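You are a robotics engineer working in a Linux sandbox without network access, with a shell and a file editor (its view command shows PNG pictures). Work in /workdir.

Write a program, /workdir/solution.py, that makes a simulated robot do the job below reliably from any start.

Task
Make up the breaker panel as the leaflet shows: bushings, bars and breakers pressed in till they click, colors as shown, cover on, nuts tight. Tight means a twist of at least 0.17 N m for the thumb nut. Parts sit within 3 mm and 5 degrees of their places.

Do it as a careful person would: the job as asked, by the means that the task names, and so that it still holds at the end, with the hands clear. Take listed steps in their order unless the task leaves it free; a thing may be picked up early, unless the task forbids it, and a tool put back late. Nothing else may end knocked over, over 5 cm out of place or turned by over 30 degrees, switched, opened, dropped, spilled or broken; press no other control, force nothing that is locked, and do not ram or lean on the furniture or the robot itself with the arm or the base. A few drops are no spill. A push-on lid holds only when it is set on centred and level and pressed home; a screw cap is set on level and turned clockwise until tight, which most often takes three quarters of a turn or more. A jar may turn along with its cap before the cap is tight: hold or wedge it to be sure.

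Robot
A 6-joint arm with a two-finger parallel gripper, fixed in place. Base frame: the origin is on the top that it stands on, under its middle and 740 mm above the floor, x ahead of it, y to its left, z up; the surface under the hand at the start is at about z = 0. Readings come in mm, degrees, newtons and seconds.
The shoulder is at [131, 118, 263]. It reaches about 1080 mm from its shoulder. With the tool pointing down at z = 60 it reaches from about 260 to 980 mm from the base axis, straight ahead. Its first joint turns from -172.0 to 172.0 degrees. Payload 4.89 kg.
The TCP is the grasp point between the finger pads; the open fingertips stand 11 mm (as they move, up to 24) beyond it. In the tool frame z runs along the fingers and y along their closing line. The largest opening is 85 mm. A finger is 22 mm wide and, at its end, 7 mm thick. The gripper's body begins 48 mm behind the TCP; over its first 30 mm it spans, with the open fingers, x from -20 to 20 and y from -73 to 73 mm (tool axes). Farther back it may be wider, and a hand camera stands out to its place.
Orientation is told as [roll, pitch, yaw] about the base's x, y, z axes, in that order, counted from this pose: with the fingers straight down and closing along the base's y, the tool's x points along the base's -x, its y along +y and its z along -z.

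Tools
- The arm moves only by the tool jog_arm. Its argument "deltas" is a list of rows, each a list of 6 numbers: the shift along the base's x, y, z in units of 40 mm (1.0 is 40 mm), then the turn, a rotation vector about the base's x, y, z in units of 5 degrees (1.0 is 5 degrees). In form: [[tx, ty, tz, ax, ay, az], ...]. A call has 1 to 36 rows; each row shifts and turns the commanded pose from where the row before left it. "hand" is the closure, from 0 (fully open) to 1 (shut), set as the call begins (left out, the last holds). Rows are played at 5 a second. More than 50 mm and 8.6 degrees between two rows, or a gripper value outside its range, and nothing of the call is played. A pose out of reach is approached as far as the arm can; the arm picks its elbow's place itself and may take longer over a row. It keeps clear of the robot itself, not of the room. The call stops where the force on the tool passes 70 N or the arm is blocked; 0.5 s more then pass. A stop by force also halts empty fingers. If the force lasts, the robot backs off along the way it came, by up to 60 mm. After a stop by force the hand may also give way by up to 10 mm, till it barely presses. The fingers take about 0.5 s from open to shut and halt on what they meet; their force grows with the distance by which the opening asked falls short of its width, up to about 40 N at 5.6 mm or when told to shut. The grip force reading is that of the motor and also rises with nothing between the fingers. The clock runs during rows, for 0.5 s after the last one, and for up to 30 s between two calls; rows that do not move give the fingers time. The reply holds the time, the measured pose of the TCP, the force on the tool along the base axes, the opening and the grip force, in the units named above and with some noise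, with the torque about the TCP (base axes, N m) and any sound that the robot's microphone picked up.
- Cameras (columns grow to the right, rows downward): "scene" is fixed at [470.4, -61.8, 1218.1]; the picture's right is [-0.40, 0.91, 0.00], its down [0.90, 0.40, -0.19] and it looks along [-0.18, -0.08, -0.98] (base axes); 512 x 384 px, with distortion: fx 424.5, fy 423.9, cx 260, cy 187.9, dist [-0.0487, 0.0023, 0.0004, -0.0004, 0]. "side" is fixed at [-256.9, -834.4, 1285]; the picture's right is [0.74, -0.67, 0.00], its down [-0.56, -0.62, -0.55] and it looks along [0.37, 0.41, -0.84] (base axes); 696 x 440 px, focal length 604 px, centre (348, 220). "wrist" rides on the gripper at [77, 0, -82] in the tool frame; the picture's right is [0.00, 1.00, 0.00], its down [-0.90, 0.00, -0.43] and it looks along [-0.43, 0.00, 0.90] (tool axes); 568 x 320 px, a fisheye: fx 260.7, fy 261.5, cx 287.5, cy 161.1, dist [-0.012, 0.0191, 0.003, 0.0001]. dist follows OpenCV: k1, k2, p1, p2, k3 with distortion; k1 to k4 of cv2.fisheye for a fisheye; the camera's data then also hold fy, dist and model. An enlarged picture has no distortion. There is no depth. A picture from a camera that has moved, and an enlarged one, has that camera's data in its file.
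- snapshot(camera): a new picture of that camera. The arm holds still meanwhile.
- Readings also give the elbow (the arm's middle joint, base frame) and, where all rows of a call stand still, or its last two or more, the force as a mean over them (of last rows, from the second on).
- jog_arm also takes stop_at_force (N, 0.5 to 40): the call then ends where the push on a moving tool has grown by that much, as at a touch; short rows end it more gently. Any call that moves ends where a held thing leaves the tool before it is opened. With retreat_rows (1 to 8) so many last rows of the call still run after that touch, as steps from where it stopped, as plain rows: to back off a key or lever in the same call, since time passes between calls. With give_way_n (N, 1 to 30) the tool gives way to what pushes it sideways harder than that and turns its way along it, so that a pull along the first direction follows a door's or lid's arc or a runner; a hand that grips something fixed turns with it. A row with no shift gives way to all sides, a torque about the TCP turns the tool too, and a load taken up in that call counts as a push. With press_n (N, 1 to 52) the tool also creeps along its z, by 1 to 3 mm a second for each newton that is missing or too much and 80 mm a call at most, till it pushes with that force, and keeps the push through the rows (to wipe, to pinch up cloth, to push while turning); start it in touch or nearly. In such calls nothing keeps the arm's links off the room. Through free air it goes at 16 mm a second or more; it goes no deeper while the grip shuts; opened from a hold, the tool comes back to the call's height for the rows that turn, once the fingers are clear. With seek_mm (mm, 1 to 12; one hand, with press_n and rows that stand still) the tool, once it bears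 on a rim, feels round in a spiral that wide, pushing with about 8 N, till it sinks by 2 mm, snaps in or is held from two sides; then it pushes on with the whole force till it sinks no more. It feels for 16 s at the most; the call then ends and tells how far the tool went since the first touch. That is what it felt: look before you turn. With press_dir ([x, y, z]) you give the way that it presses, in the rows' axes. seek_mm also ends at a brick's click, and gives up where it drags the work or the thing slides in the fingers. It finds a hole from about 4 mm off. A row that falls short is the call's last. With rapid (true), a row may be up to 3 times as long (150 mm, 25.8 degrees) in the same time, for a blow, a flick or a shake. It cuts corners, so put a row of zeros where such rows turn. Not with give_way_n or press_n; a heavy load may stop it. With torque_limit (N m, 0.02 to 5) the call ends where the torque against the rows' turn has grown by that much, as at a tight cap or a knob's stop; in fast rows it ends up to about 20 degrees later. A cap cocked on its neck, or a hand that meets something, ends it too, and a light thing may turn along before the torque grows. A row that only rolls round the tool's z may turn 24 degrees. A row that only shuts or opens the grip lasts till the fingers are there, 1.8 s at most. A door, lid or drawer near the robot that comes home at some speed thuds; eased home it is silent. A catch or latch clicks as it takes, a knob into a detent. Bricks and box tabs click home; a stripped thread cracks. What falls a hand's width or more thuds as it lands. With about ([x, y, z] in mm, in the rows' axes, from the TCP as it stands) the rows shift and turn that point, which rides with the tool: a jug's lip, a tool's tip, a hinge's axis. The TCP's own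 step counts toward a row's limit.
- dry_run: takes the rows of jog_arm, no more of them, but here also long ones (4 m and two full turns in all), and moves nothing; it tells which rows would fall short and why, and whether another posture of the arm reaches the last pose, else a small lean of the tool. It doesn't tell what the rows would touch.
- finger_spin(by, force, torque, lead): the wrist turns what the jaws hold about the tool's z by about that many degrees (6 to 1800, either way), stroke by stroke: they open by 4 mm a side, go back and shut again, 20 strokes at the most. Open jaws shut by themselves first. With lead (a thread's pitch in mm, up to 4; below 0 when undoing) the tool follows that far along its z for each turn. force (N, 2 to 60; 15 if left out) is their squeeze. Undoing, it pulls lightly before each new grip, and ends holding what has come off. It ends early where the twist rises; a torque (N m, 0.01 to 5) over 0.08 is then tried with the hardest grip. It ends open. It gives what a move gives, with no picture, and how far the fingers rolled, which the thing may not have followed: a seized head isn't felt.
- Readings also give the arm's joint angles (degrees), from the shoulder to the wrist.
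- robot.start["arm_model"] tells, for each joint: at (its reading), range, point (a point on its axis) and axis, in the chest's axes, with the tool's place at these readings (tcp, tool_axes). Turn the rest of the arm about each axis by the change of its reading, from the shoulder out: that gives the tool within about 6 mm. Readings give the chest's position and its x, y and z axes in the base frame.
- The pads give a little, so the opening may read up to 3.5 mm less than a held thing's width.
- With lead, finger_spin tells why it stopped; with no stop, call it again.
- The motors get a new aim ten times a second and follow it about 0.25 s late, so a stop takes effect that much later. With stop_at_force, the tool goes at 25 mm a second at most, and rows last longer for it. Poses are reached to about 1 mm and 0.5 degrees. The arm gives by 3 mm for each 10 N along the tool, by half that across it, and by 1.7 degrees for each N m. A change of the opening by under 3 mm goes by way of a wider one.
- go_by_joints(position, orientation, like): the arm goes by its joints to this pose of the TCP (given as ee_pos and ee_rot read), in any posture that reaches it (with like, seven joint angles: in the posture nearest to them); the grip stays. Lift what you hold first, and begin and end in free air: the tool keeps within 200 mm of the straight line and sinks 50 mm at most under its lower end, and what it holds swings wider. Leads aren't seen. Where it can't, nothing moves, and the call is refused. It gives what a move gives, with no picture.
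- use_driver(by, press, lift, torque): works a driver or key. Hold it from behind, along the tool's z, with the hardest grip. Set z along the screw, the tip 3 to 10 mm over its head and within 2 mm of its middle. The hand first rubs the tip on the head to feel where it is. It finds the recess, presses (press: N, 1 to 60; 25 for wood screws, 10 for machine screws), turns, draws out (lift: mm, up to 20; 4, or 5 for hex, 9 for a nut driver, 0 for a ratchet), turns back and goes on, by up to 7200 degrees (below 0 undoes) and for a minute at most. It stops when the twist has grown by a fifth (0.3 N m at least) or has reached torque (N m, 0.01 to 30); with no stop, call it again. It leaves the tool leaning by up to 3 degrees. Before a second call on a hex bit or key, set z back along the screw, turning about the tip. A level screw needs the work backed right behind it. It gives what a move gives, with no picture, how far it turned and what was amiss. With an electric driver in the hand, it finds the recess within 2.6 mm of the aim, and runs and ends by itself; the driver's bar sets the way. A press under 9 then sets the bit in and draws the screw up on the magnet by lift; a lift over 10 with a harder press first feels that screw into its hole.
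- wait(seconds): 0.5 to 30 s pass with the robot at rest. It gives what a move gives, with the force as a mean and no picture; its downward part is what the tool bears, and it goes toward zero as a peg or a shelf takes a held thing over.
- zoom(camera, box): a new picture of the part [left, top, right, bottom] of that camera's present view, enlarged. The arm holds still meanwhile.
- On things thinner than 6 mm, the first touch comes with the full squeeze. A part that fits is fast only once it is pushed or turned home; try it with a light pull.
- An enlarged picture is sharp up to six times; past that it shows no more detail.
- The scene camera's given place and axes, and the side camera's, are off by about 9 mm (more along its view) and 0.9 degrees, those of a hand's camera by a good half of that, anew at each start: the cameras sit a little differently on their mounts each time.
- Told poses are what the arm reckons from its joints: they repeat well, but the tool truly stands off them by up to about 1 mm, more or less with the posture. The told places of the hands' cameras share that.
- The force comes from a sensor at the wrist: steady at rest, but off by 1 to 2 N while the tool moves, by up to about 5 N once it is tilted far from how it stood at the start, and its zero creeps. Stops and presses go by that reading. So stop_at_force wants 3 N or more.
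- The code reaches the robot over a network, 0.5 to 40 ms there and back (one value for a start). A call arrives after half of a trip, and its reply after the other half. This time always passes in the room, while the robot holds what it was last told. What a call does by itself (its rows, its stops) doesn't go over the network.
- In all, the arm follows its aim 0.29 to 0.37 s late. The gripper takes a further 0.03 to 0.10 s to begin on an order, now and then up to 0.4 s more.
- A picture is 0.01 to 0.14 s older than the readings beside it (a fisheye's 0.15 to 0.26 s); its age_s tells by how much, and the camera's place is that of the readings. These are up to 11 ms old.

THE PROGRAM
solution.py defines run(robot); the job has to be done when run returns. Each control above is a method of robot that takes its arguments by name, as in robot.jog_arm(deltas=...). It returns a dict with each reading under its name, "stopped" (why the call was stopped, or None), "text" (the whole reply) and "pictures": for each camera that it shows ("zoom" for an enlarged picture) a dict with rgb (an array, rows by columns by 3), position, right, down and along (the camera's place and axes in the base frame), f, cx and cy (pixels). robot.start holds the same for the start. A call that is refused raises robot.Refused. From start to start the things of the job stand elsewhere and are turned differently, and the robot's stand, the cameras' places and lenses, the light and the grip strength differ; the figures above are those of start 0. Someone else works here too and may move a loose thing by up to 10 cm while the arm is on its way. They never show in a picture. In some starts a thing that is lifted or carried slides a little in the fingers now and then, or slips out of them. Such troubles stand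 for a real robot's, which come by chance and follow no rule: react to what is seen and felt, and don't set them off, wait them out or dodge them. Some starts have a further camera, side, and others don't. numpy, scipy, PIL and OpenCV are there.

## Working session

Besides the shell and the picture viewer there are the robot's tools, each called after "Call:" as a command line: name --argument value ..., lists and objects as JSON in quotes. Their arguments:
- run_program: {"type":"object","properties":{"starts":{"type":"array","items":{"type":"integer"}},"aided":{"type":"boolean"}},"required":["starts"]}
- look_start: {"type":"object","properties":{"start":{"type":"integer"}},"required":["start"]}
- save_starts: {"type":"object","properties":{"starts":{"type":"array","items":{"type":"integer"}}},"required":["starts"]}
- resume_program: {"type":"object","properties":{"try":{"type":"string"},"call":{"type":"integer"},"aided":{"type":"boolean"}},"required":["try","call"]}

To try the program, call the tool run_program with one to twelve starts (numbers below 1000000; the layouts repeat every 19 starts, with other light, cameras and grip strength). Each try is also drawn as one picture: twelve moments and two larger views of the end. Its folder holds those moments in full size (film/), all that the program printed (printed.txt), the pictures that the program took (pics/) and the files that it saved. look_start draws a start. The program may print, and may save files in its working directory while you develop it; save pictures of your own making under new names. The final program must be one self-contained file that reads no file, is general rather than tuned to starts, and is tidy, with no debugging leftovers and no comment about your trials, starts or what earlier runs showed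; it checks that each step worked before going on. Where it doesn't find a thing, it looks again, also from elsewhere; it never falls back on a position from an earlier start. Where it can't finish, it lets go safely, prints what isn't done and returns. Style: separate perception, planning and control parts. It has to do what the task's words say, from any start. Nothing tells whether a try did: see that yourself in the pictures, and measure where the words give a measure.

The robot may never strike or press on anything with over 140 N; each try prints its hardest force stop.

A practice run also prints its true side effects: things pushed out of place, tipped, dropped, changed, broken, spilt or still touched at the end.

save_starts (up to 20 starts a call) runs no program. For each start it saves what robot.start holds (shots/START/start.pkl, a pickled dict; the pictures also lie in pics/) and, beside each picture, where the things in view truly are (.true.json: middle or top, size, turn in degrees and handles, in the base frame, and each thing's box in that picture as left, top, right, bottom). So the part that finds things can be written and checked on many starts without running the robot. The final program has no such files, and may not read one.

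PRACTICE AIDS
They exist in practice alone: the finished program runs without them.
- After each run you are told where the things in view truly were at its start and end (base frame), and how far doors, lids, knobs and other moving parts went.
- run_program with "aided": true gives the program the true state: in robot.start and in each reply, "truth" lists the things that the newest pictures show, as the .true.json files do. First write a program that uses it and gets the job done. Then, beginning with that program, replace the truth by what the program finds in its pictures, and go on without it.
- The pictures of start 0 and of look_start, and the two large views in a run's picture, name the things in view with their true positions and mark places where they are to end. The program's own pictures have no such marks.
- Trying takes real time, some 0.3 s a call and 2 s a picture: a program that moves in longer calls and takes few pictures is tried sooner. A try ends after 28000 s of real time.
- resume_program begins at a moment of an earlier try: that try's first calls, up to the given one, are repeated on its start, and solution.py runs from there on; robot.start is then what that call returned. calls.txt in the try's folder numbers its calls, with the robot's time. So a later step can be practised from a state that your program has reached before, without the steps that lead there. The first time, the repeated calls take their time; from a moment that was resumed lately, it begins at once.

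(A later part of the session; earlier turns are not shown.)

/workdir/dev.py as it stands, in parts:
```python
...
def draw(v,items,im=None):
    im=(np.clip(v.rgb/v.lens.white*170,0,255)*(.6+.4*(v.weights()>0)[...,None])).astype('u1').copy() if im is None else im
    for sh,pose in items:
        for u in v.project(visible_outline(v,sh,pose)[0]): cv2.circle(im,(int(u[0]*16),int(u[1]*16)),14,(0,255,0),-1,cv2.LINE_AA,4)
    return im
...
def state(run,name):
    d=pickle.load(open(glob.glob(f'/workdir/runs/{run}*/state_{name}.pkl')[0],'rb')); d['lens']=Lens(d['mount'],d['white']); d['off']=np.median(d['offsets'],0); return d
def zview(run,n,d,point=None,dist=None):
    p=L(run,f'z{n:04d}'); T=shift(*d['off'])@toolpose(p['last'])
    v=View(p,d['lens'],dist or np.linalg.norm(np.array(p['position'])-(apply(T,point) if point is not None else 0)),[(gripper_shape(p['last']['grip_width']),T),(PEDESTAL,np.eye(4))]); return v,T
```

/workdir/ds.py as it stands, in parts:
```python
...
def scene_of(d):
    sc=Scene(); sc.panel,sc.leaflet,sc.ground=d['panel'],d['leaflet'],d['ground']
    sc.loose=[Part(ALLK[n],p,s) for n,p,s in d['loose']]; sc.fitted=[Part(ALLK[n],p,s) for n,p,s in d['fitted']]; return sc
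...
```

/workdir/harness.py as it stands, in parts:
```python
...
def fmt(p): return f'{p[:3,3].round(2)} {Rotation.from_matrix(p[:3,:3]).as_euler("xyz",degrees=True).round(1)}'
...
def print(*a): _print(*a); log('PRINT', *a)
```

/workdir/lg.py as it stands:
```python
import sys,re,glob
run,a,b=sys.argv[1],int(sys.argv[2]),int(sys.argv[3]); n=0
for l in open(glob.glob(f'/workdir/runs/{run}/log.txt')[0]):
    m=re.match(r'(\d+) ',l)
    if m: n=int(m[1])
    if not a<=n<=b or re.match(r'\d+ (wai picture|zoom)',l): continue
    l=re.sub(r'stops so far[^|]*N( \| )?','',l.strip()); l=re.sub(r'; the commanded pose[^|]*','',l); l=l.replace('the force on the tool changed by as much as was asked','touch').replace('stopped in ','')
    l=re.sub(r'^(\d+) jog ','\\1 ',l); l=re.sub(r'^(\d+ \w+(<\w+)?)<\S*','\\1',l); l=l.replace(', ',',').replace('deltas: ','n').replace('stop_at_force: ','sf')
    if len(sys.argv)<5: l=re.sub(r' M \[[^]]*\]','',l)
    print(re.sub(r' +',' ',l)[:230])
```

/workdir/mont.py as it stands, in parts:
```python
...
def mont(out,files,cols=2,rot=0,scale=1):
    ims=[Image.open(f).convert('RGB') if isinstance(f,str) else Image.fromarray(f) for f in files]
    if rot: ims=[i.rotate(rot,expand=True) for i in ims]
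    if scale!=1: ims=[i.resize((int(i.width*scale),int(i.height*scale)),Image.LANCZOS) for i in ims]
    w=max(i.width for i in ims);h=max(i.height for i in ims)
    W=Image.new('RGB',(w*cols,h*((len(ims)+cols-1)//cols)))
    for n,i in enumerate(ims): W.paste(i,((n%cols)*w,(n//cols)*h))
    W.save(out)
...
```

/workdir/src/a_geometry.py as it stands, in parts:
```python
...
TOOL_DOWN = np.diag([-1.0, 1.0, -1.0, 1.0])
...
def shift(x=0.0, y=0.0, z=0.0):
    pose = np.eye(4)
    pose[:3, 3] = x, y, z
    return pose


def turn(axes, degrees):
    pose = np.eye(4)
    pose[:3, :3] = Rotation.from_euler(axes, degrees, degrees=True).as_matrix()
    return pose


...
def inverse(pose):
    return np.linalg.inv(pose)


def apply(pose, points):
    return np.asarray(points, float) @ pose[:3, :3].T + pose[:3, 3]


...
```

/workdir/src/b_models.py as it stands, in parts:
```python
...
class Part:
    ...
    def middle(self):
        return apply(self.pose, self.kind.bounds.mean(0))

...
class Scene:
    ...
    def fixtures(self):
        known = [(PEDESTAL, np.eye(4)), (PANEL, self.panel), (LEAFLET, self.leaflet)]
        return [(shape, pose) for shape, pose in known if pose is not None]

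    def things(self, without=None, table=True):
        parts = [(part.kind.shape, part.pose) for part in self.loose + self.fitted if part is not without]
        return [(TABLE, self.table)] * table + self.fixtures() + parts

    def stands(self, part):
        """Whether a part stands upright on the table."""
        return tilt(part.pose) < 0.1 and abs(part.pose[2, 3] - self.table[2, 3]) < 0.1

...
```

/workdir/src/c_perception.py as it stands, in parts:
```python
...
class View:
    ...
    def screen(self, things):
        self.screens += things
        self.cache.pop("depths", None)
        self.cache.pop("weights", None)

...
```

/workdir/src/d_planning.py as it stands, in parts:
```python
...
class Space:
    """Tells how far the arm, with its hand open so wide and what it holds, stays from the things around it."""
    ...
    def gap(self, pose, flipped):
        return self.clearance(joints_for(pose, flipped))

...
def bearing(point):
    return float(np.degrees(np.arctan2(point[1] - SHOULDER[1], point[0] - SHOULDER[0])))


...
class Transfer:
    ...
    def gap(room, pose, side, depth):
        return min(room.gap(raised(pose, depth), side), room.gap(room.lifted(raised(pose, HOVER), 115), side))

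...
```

```bash
cd /workdir; python lg.py 026_start36 402 407 x | cut -c1-170; cat > t.py <<'E'
from ds import *
d=state('026_start38','a3'); sc=scene_of(d); part=[p for p in sc.loose if not sc.stands(p)][0]
print(fmt(sc.leaflet), apply(inverse(sc.leaflet),part.middle))
zs=sorted(int(z[-8:-4]) for z in glob.glob('runs/026_start38/z*.pkl')); a=[n for n in zs if n>90][:4]; b=zs[-3:]
ims=[]
for n in a[:3]+b:
    v,T=zview('026_start38',n,d,dist=300); v.screen(sc.fixtures()); ims.append(cv2.resize(draw(v,[(part.kind.shape,part.pose)]),(400,400)))
mont('v/a.png',ims,3)
sp=Space(sc.things(part,table=False),0); top=np.r_[part.middle[:2],apply(part.pose,part.kind.corners)[:,2].max()]
for lean in (0,20,-20,35,-35):
    print(lean,[(round(sp.gap(shift(*top)@turn('z',bearing(top)+y)@turn('y',lean)@TOOL_DOWN@shift(z=-24),False))) for y in range(0,360,30)])
E
python t.py
```

```text
402 move {n2} t690 [475.8,178.7,131.4] [0.1,-9.9,-112.8] F [-0.7,0.1,-0.2] M [-0.02,-0.13,0.04] w 27.2
403 touch {n24,sf7} t696 [476.0,178.9,41.4] [0.1,-9.9,-113.3] F [-0.7,-0.1,-0.4] M [0.0,-0.13,0.03] w 27.2
404 set_opening<grasp {n2,hand: 1.0} t697 [476.0,178.9,41.4] [0.1,-9.9,-113.3] F [-0.64,0.01,0.12] M [0.02,-0.12,0.05] w 9.2
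405 set_opening<grasp {n2,hand: 0.85} t698 [476.0,178.9,41.4] [0.1,-9.9,-113.3] F [-0.7,0.04,0.04] M [0.02,-0.12,0.03] w 13.3
406 touch<grasp {n5,sf4} t700 [476.2,178.6,37.0] [-0.3,-9.9,-112.8] F [-1.3,-0.2,2.6] M [0.02,-0.12,0.08] w 15.0
407 set_opening<grasp {n2,hand: 1.0} t701 [476.6,179.0,37.8] [-0.2,-9.8,-112.8] F [-0.23,0.38,6.74] M [0.07,-0.16,0.01] w 8.8 row 2: the force on the tool passed its limi
[ 490.16 -202.24    0.92] -1.56 [  45.03 -173.27  -11.54]
0 [5, 5, 4, 0, 0, 0, 4, 0, 0, 0, 0, 0]
20 [0, -2, 0, 0, 0, 1, 7, 7, 7, 8, 0, 0]
-20 [7, 7, 7, 8, 0, 0, 0, -2, 0, 0, 0, 1]
35 [-16, -50, -46, -16, 0, 2, 9, 9, 9, 9, 0, 0]
-35 [9, 9, 9, 9, 0, 0, -1, -50, -46, -16, 0, 2]
```

View /workdir/v/a.png

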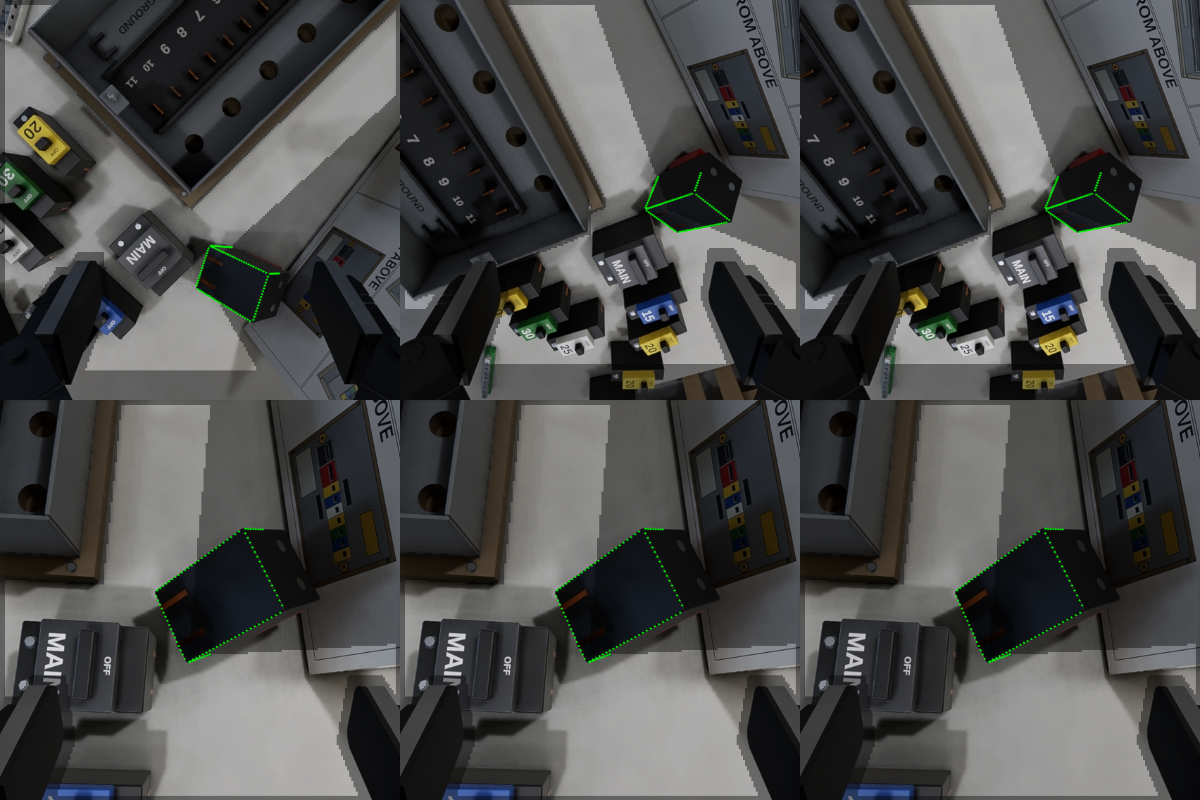

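```bash
cd /workdir && wc -l src/*.py && cat src/a_geometry.py src/b_models.py
```

```text
   204 src/a_geometry.py
   272 src/b_models.py
   562 src/c_perception.py
   451 src/d_planning.py
   163 src/e_control.py
   527 src/f_job.py
  2179 total
"""Assemble the kitchen breaker panel from its leaflet.

The parts of this file: geometry, models, perception, planning, control, the job.
Lengths are in mm, angles in degrees, forces in N; poses are 4 x 4 matrices in the base frame.
"""
import copy
import functools
import itertools
from collections import Counter
from dataclasses import dataclass, field

import cv2
import numpy as np
from scipy.optimize import least_squares
from scipy.spatial import ConvexHull
from scipy.spatial.distance import cdist
from scipy.spatial.transform import Rotation, Slerp


# ======================================================================================
# Geometry
# ======================================================================================

TOOL_DOWN = np.diag([-1.0, 1.0, -1.0, 1.0])
UP = np.array([0.0, 0.0, 1.0])


def shift(x=0.0, y=0.0, z=0.0):
    pose = np.eye(4)
    pose[:3, 3] = x, y, z
    return pose


def turn(axes, degrees):
    pose = np.eye(4)
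    pose[:3, :3] = Rotation.from_euler(axes, degrees, degrees=True).as_matrix()
    return pose


def nudge(six):
    """Pose from a shift and a rotation vector."""
    pose = shift(*six[:3])
    pose[:3, :3] = Rotation.from_rotvec(six[3:], degrees=True).as_matrix()
    return pose


def inverse(pose):
    return np.linalg.inv(pose)


def apply(pose, points):
    return np.asarray(points, float) @ pose[:3, :3].T + pose[:3, 3]


def raised(pose, dz):
    return shift(z=dz) @ pose


def backed(tool, dz):
    """A pose of the tool raised by the steepest way that is square to its closing line."""
    way = UP - tool[2, 1] * tool[:3, 1]
    return shift(*(dz * way / way[2])) @ tool


def resting(up):
    """The least turn that makes a direction point straight up."""
    pose = np.eye(4)
    pose[:3, :3] = Rotation.align_vectors(UP, up)[0].as_matrix()
    return pose


def heading(pose):
    return float(np.degrees(np.arctan2(pose[1, 0], pose[0, 0])))


def tilt(pose):
    return float(np.degrees(np.arccos(np.clip(pose[2, 2], -1, 1))))


def wrap(degrees):
    return (degrees + 180.0) % 360.0 - 180.0


def difference(start, goal):
    """Shift and rotation vector, along the base axes, that lead from one pose to another."""
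    spin = Rotation.from_matrix(goal[:3, :3] @ start[:3, :3].T).as_rotvec(degrees=True)
    return np.r_[goal[:3, 3] - start[:3, 3], spin]


def apart(first, second):
    """Distance and angle between two poses."""
    step = difference(first, second)
    return float(np.linalg.norm(step[:3])), float(np.linalg.norm(step[3:]))


def unit(vectors):
    return vectors / np.maximum(np.linalg.norm(vectors, axis=-1, keepdims=True), 1e-9)


def lattice(xs, ys, zs):
    return np.array(list(itertools.product(np.atleast_1d(xs), np.atleast_1d(ys), np.atleast_1d(zs))), float)


def sphere(step):
    """Directions all round, about a step of so many degrees apart."""
    index = np.arange(int(4 * np.pi / np.radians(step) ** 2))
    z, angle = 1 - (2 * index + 1) / len(index), index * np.pi * (3 - np.sqrt(5))
    return np.c_[np.sqrt(1 - z * z) * np.cos(angle), np.sqrt(1 - z * z) * np.sin(angle), z]


class Shape:
    """A rigid thing: solid boxes and drums, the edges that a camera sees, and how it looks.

    Patches tell its looks from above while it is upright, coats those of its solids from any side.
    """

    def __init__(self, spacing=3.0):
        self.spacing = spacing
        self.boxes, self.drums, self.patches, self.coats = [], [], [], []
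        self.points, self.tangents = np.zeros((0, 3)), np.zeros((0, 3))

    def line(self, start, end):
        start, end = np.array(start, float), np.array(end, float)
        count = max(2, int(np.linalg.norm(end - start) / self.spacing + 0.37))
        share = (np.arange(count)[:, None] + 1.0) / (count + 1)
        self.points = np.vstack([self.points, start + share * (end - start)])
        self.tangents = np.vstack([self.tangents, np.tile(unit(end - start), (count, 1))])
        return self

    def frame(self, xs, ys, z):
        for x in xs:
            self.line((x, ys[0], z), (x, ys[1], z))
        for y in ys:
            self.line((xs[0], y, z), (xs[1], y, z))
        return self

    def ring(self, radius, z, centre=(0.0, 0.0)):
        angles = np.linspace(0, 2 * np.pi, max(12, int(8 * radius / self.spacing + 0.37)), endpoint=False)
        cos, sin, zero = np.cos(angles), np.sin(angles), np.zeros_like(angles)
        self.points = np.vstack([self.points, np.c_[centre[0] + radius * cos, centre[1] + radius * sin, zero + z]])
        self.tangents = np.vstack([self.tangents, np.c_[-sin, cos, zero]])
        return self

    def box(self, xs, ys, zs, look=None):
        self.boxes.append(np.array([xs, ys, zs], float).T)
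        if look:
            inner = lattice(*(np.linspace(low, high, 2 * int((high - low) / 16) + 3)[1::2] for low, high in (xs, ys, zs)))
            self.coats.append((look, Shape().box(xs, ys, zs), inner))
        for x, y in itertools.product(xs, ys):
            self.line((x, y, zs[0]), (x, y, zs[1]))
        return self.frame(xs, ys, zs[0]).frame(xs, ys, zs[1])

    def drum(self, radius, zs, look=None):
        self.drums.append((radius, *zs))
        if look:
            self.coats.append((look, Shape().drum(radius, zs), Shape().ring(radius - 2.5, np.mean(zs)).points))
        return self.ring(radius, zs[0]).ring(radius, zs[1])

    def patch(self, look, points):
        self.patches.append((look, np.asarray(points, float)))
        return self

    def entry(self, eye, rays, slack=0.0):
        """At what multiple of each ray from the eye the shape, shrunk by some slack, is first met."""
        rays = np.where(np.abs(rays) < 1e-9, 1e-9, rays)
        spans = []
        for low, high in self.boxes:
            first, second = (low + slack - eye) / rays, (high - slack - eye) / rays
            spans.append((np.minimum(first, second).max(1), np.maximum(first, second).min(1)))
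        for radius, bottom, top in self.drums:
            first, second = (bottom + slack - eye[2]) / rays[:, 2], (top - slack - eye[2]) / rays[:, 2]
            square = (rays[:, :2] ** 2).sum(1)
            nearest = -(rays[:, :2] @ eye[:2]) / square
            half = np.sqrt(np.maximum(nearest ** 2 - (eye[:2] @ eye[:2] - (radius - slack) ** 2) / square, 0))
            spans.append((np.maximum(np.minimum(first, second), nearest - half), np.minimum(np.maximum(first, second), nearest + half)))
        return np.min([np.where(np.maximum(enter, 0) < leave, enter, np.inf) for enter, leave in spans], axis=0)

    def hides(self, points, eye, slack=0.3):
        """Which points have this shape between themselves and the eye (all in the shape's frame)."""
        return self.entry(eye, points - eye, slack) < 1

    def outline(self, eye):
        """Edge points and their directions that are in view from the eye, with the drums' flanks."""
        flanks = Shape(self.spacing / 2)
        for radius, bottom, top in self.drums:
            if np.hypot(*eye[:2]) > 2 * radius:
                spread = np.arccos(radius / np.hypot(*eye[:2]))
                for angle in np.arctan2(eye[1], eye[0]) + np.array([spread, -spread]):
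                    x, y = radius * np.cos(angle), radius * np.sin(angle)
                    flanks.line((x, y, bottom), (x, y, top))
        points, tangents = np.vstack([self.points, flanks.points]), np.vstack([self.tangents, flanks.tangents])
        seen = ~self.hides(points, eye) & (np.abs((unit(eye - points) * tangents).sum(1)) < 0.95)
        return points[seen], tangents[seen]

    def skin(self, eye):
        """For each coated solid its look and those of its inner points that no other solid hides from the eye."""
        found = [(look, points[solid.entry(eye, points - eye) <= self.entry(eye, points - eye) + 1e-3]) for look, solid, points in self.coats]
        return [(look, points) for look, points in found if len(points)]

    def corners(self):
        """Points that span the shape."""
        spans = [lattice(*box.T) for box in self.boxes]
        spans += [Shape().ring(r, bottom).ring(r, top).points for r, bottom, top in self.drums]
        return np.vstack(spans)


# ======================================================================================
# Models: the parts, the panel, the leaflet and the gripper, each in its own frame
# ======================================================================================

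@dataclass(eq=False)
class Kind:
    """A sort of part. Its origin is the middle of its underside, its axes are the panel's once it is fitted."""
    name: str
    family: str
    shape: Shape
    period: float           # it looks the same after this turn about z; 0 for a round part
    grip_width: float
    grip_height: float      # of the fingertips over the underside
    slabs: list             # where else it can be pinched: a frame with the closing line as y, and half sizes
    rests: list             # how it can lie: the regrasps left till it is upright, and the direction that is up
    grip_offset: float = 0.0
    slots: int = 0
    press_point: tuple = (0, 0, 22)

    def __post_init__(self):
        self.corners = self.shape.corners()
        self.bounds = np.array([self.corners.min(0), self.corners.max(0)])
        self.radius = float(np.linalg.norm(self.corners[:, :2], axis=1).max())
        self.size = float(np.linalg.norm(self.corners - self.bounds.mean(0), axis=1).max())
        self.usual_outline = np.mean([len(self.shape.outline(400 * up)[0]) for up in self.attitudes(30)])

    def headings(self, step):
        return np.arange(0.0, self.period or step, step)

    def symmetries(self):
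        return np.arange(0, 360, self.period or 1)

    def attitudes(self, step):
        """The directions of its own that may point up after a fall, so many degrees apart."""
        if self.period == 0:
            return [turn("y", angle)[:3, 2] for angle in np.arange(0, 181, step)]
        ups = sphere(step)
        return ups[ups[:, 2] > 0.8] if self.family == "cover" else ups[ups[:, 1] > 0] if self.period == 180 else ups

    def laid(self, up):
        """Its pose on a level surface, over the origin, with a direction of its own pointing up."""
        pose = resting(up)
        pose[:3, 3] = -np.r_[apply(pose, self.bounds.mean(0))[:2], (self.corners @ up).min()]
        return pose


@dataclass(eq=False)
class Part:
    kind: Kind
    pose: np.ndarray
    score: float = 1.0

    @property
    def middle(self):
        return apply(self.pose, self.kind.bounds.mean(0))

    def off(self, goal):
        """By how much it is off a pose: sideways, in height and in angle."""
        local = inverse(goal) @ self.pose
        angle = min(apart(turn("z", spin), local)[1] for spin in self.kind.symmetries())
        return np.array([np.hypot(*local[:2, 3]), abs(local[2, 3]), angle])

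    def overlaps(self, other):
        """Whether the middle of either lies within the other."""
        for one, two in ((self, other), (other, self)):
            (low, high), point = one.kind.bounds, apply(inverse(one.pose), two.middle)
            if np.all((point > low - [5, 5, 30]) & (point < high + [5, 5, 30])):
                return True
        return False


ACROSS_X, ACROSS_Y, ACROSS_Z = turn("z", 90), np.eye(4), turn("x", 90)


def slab(across, xs, ys, zs):
    low, high = np.array([xs, ys, zs], float).T
    return shift(*(low + high) / 2) @ across, np.abs((high - low) / 2 @ across[:3, :3])


def round_slabs(radius, zs):
    diameter, half = slab(ACROSS_Y, (-3, 3), (-radius, radius), zs)
    return [(turn("z", angle) @ diameter, half) for angle in range(0, 180, 12)]


ROUND_RESTS = [(0, UP)] + [(rank, turn("yz", (slant, angle))[:3, 2]) for angle in range(0, 360, 12)
                           for rank, slant in ((0.3, 20), (1, 90), (1.3, 110))]


def bushing(name, colour, radius):
    shape = Shape(2.0).drum(radius - 1.5, (0, 8), colour).drum(radius + 2, (8, 11), colour).drum(radius, (11, 21.3), colour)
    shape.ring(radius - 4.1, 0).ring(radius - 4.1, 22).patch(colour, Shape(8).ring(radius - 2, 22).points)
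    shape.patch("not " + colour, lattice([-2, 2], [-2, 2], 22)).patch("not " + colour, Shape(12).ring(radius + 14, 22).points)
    slabs = round_slabs(radius + 1, (2, 22)) + [slab(ACROSS_Z, (-radius, radius), (-radius, radius), (0, 22))]
    return Kind(name, "bushing", shape, 0, 2 * radius, 13.0, slabs, ROUND_RESTS)


def thumb_nut():
    shape = Shape(2.0).drum(11.2, (3.5, 14.6), "gold").ring(3.2, 15).patch("gold", Shape(6).ring(7.5, 15).points)
    shape.drums.append((7.0, 0, 3.5))
    shape.patch("pit", [[0, 0, 15]]).patch("not gold", Shape(12).ring(23, 15).points)
    slabs = round_slabs(11.2, (3.5, 14.6)) + [slab(ACROSS_Z, (-6, 6), (-6, 6), (0, 15))]
    return Kind("thumb nut", "nut", shape, 0, 22.4, 6.5, slabs, ROUND_RESTS)


def bar(name, colour, base_look):
    screws = np.linspace(-43, 43, 8)
    shape = Shape(2.5).box((-8, 8), (-55, 55), (0, 13), colour).box((-4.75, 4.75), (-51, 51), (13, 21), "pale")
    for y in screws:
        shape.line((-3.3, y, 22), (3.3, y, 22))
    shape.patch("ink", lattice([-1, 1], screws, 22)).patch("not ink", lattice(0, screws[1:] - 6.1, 22))
    shape.patch("not dark", lattice(0, screws[1:] - 6.1, 22)).patch("not ink", lattice(0, [-67.5, -55.5, 55.5, 67.5], 22))
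    shape.patch(base_look, lattice([-6.5, 6.5], screws, 13))
    slabs = [slab(ACROSS_X, (-8, 8), (-55, 55), (0, 13)), slab(ACROSS_X, (-4.75, 4.75), (-51, 51), (13, 21)),
             slab(ACROSS_Z, (-4.75, 4.75), (-51, 51), (0, 22))]
    rests = [(0, UP)] + [(rank, sign * up) for sign in (-1, 1) for rank, up in ((1, np.array([0, 1, 0])), (2, np.array([1, 0, 0])))]
    return Kind(name, "bar", shape, 180, 9.5, 15.5, slabs, rests)


def breaker(colour, slots):
    half = 12.5 * slots - 0.4
    body, label = ((-37.5, 37.5), (-half, half), (0, 51)), ((-22.3, 22.3), (-half, half), (51, 63))
    shape = Shape(3.0).box(*body, "plain").box(*label, {"white": "pale"}.get(colour, colour)).box((3, 11), (6.1 - half, half - 6.1), (63, 74))
    screws = [0.0] if slots == 1 else [-12.5, 12.5]
    for y in screws:
        shape.ring(2.9, 53, (-30.7, y)).line((37.5, y - 2.5, 0), (37.5, y - 2.5, 19)).line((37.5, y + 2.5, 0), (37.5, y + 2.5, 19))
    across = np.linspace(3.5 - half, half - 3.5, 1 + slots)
    ends = np.vstack([lattice([-35, -26, 27, 34], across, 51), lattice(7, across / 3, 74)])
    shape.patch(colour, lattice([-21, -2, 0], across, 63)).patch(colour, lattice([15, 21], across, 63))
    shape.patch("dull", ends).patch("not chalk", ends).patch("near spot", lattice(-30.7, screws, 53))
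    shape.patch("near ink" if colour in ("yellow", "white") else "near chalk", lattice([-15, -10], [-5, 0, 5], 63))
    if colour != "slate":
        shape.patch("not " + colour, ends)
    slabs = [slab(ACROSS_X, *body), slab(ACROSS_Y, *body[:2], (0, 63)), slab(ACROSS_X, *label),
             slab(ACROSS_Z, (-22.3, 0), (-half, half), (0, 63)), slab(ACROSS_Z, (23, 37.5), *body[1:])]
    rests = [(0, UP)] + [(1, sign * np.eye(3)[axis]) for sign in (-1, 1) for axis in (0, 1)]
    name = "main breaker" if colour == "slate" else colour + " breaker"
    return Kind(name, "breaker", shape, 360, 44.6, 54.5, slabs, rests, slots=slots, press_point=(-10, 0, 63))


def panel_cover():
    shape = Shape(6.0).frame((-100, 114), (-167, 167), 2).frame((-23, 23), (-140, 140), 2)
    shape.boxes.append(np.array([[-100, -167, 0], [114, 167, 2]], float))
    shape.frame((61.5, 91.3), (-150, -61), 2).frame((-89.5, -39), (45, 156), 2)
    handles = [(xs, (-30, 30), (2, 21.5)) for xs in ((33.3, 46.7), (-46.7, -33.3))]
    shape.box(*handles[0]).box(*handles[1]).ring(3.3, 2, (0, STUD_Y)).ring(3.3, 2, (0, -STUD_Y))
    shape.patch("yellow", lattice([65, 88], [-146, -105, -65], 2)).patch("dull", lattice([-40, 40], [-26, 0, 26], 22))
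    shape.patch("light", lattice([-86, -42], [49, 100, 152], 2))
    shape.patch("not yellow", [[56, -105, 2], [97, -105, 2], [76, -156, 2], [76, -55, 2]])
    return Kind("cover", "cover", shape, 360, 13.4, 5.0, [slab(ACROSS_X, *handle) for handle in handles], [(0, UP)], grip_offset=40.0)


# The panel's origin is on the table, midway between its studs; x points to the row of holes.
FLOOR_Z, DECK_Z, RIM_Z, COVER_Z, NUT_Z, STUD_TOP_Z, STUD_Y = 20.0, 27.0, 82.0, 84.7, 87.1, 100.0, 153.0
SLOT_PITCH = 25.4
SLOT_Y = SLOT_PITCH * np.arange(5, -6, -1)
HOLES = [(74.0, y) for y in (115.0, 50.0, -8.0, -66.0, -124.0)]
BAR_SEATS = [(-69.0, 72.0), (-69.0, -72.0)]
DIGITS = np.c_[[-20.5, -20.15, -19.9, -20.1, -19.85, -20.05, -18.85, -20.05, -20.0, -20.25, -20.5],
               SLOT_Y + [0.4, 0.15, -0.1, -0.1, 0.35, 0.45, 0.2, 0.25, 0.15, -0.2, 0.3], np.full(11, 26.7)]

FEEDER_BUSHING, CABLE_BUSHING = bushing("feeder bushing", "blue", 15.0), bushing("cable bushing", "red", 12.0)
NEUTRAL_BAR, GROUND_BAR = bar("neutral bar", "pale", "not near green"), bar("ground bar", "green", "near green")
BREAKERS = {colour: breaker(colour, slots) for colour, slots in
            (("slate", 2), ("red", 2), ("yellow", 1), ("blue", 1), ("white", 1), ("green", 1))}
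COVER, NUT = panel_cover(), thumb_nut()


def panel_shape():
    shape = Shape(8.0).box((-108, 122), (-177, 177), (0, FLOOR_Z)).box((-43, 43), (-144, 144), (0, DECK_Z))
    shape.box((-97, -95), (-165, 165), (0, RIM_Z)).box((109, 111), (-165, 165), (0, RIM_Z)).box((17, 31), (-128, 128), (0, 41))
    for sign in (-1, 1):
        shape.box((-97, 111), sorted((163 * sign, 165 * sign)), (0, RIM_Z)).box(sorted((39 * sign, 43 * sign)), (-144, 144), (0, 35))
        shape.box((-12, 12), sorted((145 * sign, 163 * sign)), (70, 83)).box((-3, 3), sorted((150 * sign, 156 * sign)), (RIM_Z, STUD_TOP_Z))
        for x, y in BAR_SEATS:
            shape.box((x - 11, x + 11), sorted((y + 41 * sign, y + 58.5 * sign)), (0, DECK_Z))
    shape.patch("near chalk", DIGITS).patch("dark", lattice([-33, -4, 6], SLOT_Y[::2], DECK_Z))
    return shape.patch("near copper", lattice(24, SLOT_Y, 41))


def panel_floor():
    """The edges that tell one slot from the next: the holes, the bars' guides and the ends of the deck and the box."""
    shape = Shape(3.0)
    shape.boxes = PANEL.boxes
    for hole, radius in zip(HOLES, (13.7, 10.7, 10.7, 10.7, 10.7)):
        shape.ring(radius, FLOOR_Z, hole)
    for (x, y), end, side in itertools.product(BAR_SEATS, (-1, 1), (-1, 1)):
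        shape.line((x + 11 * side, y + 41 * end, DECK_Z), (x + 11 * side, y + 58.5 * end, DECK_Z))
        shape.line((x + 11 * side, y + 58.5 * end, DECK_Z), (x, y + 58.5 * end, DECK_Z))
    for end in (-1, 1):
        shape.line((-97, 165 * end, RIM_Z), (111, 165 * end, RIM_Z)).line((-39, 144 * end, DECK_Z), (39, 144 * end, DECK_Z))
    return shape


PANEL = panel_shape()
PANEL_FLOOR = panel_floor()

# The leaflet's x runs up the sheet from the table, its y to the left; it leans back on a stand.
LEAFLET_LEAN = turn("y", -60.0)
LEAFLET_VIEW_MIDDLE = np.array([51.0, -101.4, 0.0])
LEAFLET_SLOTS = lattice(45.5, -101.4 + SLOT_Y * 0.2945, 0)


def leaflet_shape():
    shape = Shape(5.0).frame((16.5, 85), (-154.2, -48.7), 0).frame((42.5, 55.5), (-142.5, -60.2), 0)
    shape.frame((66.5, 75.5), (-145.7, -118.7), 0).frame((23, 37.5), (-87.7, -55.7), 0)
    shape.ring(3.6, 0, (49, -56.2)).ring(3.6, 0, (49, -146.5))
    shape.boxes.append(np.array([[0, -210, -8], [306, 210, 0]], float))
    shape.patch("near yellow", lattice(71, [-141, -132, -123], 0))
    shape.patch("not light", np.vstack([lattice(22, [-148, -125, -100], 0), lattice(79, [-110, -85, -55], 0),
                                        lattice([50, 71], [110, 130], 0), lattice(228, [115, 150, 180], 0)]))
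    return shape.patch("light", np.vstack([lattice([22, 50, 79], [-190, -163, -40, 25, 180], 0),
                                           lattice(290, [-60, -130, -200], 0)]))


LEAFLET = leaflet_shape()

CAMERA_IN_TOOL = np.array([[0, -0.9035, -0.4286, 77], [1, 0, 0, 0], [0, -0.4286, 0.9035, -81.6], [0, 0, 0, 1]])
CAMERA_HOUSING = Shape(12.0).box((38, 106), (-16, 16), (-120, -78))
PEDESTAL = Shape(20.0).box((-130, 155), (-220, 130), (68, 102))
TABLE = Shape(1000.0).box((-1500, 1500), (-1500, 1500), (-50, 0))


def fingertip_reach(opening):
    """How far the fingertips stand beyond the TCP."""
    return float(np.interp(opening, [17, 25, 34.5, 42.5, 55, 68.5, 77, 85], [24.2, 23.9, 23, 22.2, 19.7, 16.6, 13.7, 10.7]))


def gripper_shape(opening):
    tip, shape = fingertip_reach(opening), Shape(7.0)
    steps = [(11, 0, 7, 0, 37.5), (7.5, 7, 13.5, 6, 38), (14, 0, 24, 36, 41), (14, 5, 33, 41, 47),
             (14, 5, 42, 47, 55), (14, 5, 56, 55, 72)]
    for side, (half, inner, outer, low, high) in itertools.product((-1, 1), steps):
        across = sorted(side * min(opening / 2 + depth, 73) for depth in (inner, outer))
        shape.box((-half, half), across, (tip - high, tip - low))
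    shape.spacing = 14.0
    shape.box((-14, 14), (-73, 73), (-92, -55)).box((-20, 20), (-42, 42), (-100, -48))
    return shape.box((-38, 38), (-38, 38), (-160, -100)).box((-56, -28), (-19, 19), (-122, -82))


class Scene:
    """What stands where."""

    def __init__(self):
        self.panel = self.leaflet = None
        self.ground = None      # the lines that bound the stretch of table which the parts were found on
        self.loose, self.fitted = [], []
        self.failed = []        # poses of the tool at which taking hold did not work out

    @property
    def table(self):
        return shift(z=0 if self.panel is None else self.panel[2, 3])

    def fixtures(self):
        known = [(PEDESTAL, np.eye(4)), (PANEL, self.panel), (LEAFLET, self.leaflet)]
        return [(shape, pose) for shape, pose in known if pose is not None]

    def things(self, without=None, table=True):
        parts = [(part.kind.shape, part.pose) for part in self.loose + self.fitted if part is not without]
        return [(TABLE, self.table)] * table + self.fixtures() + parts

    def stands(self, part):
        """Whether a part stands upright on the table."""
        return tilt(part.pose) < 0.1 and abs(part.pose[2, 3] - self.table[2, 3]) < 0.1

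    def has_failed(self, tool):
        return any(np.all(np.less(apart(tool, other), (5, 6))) for other in self.failed)

    def within_ground(self, points):
        """How far points lie inside the ground's outline."""
        return -(points[..., :2] @ self.ground[:, :2].T + self.ground[:, 2]).max(-1)
```

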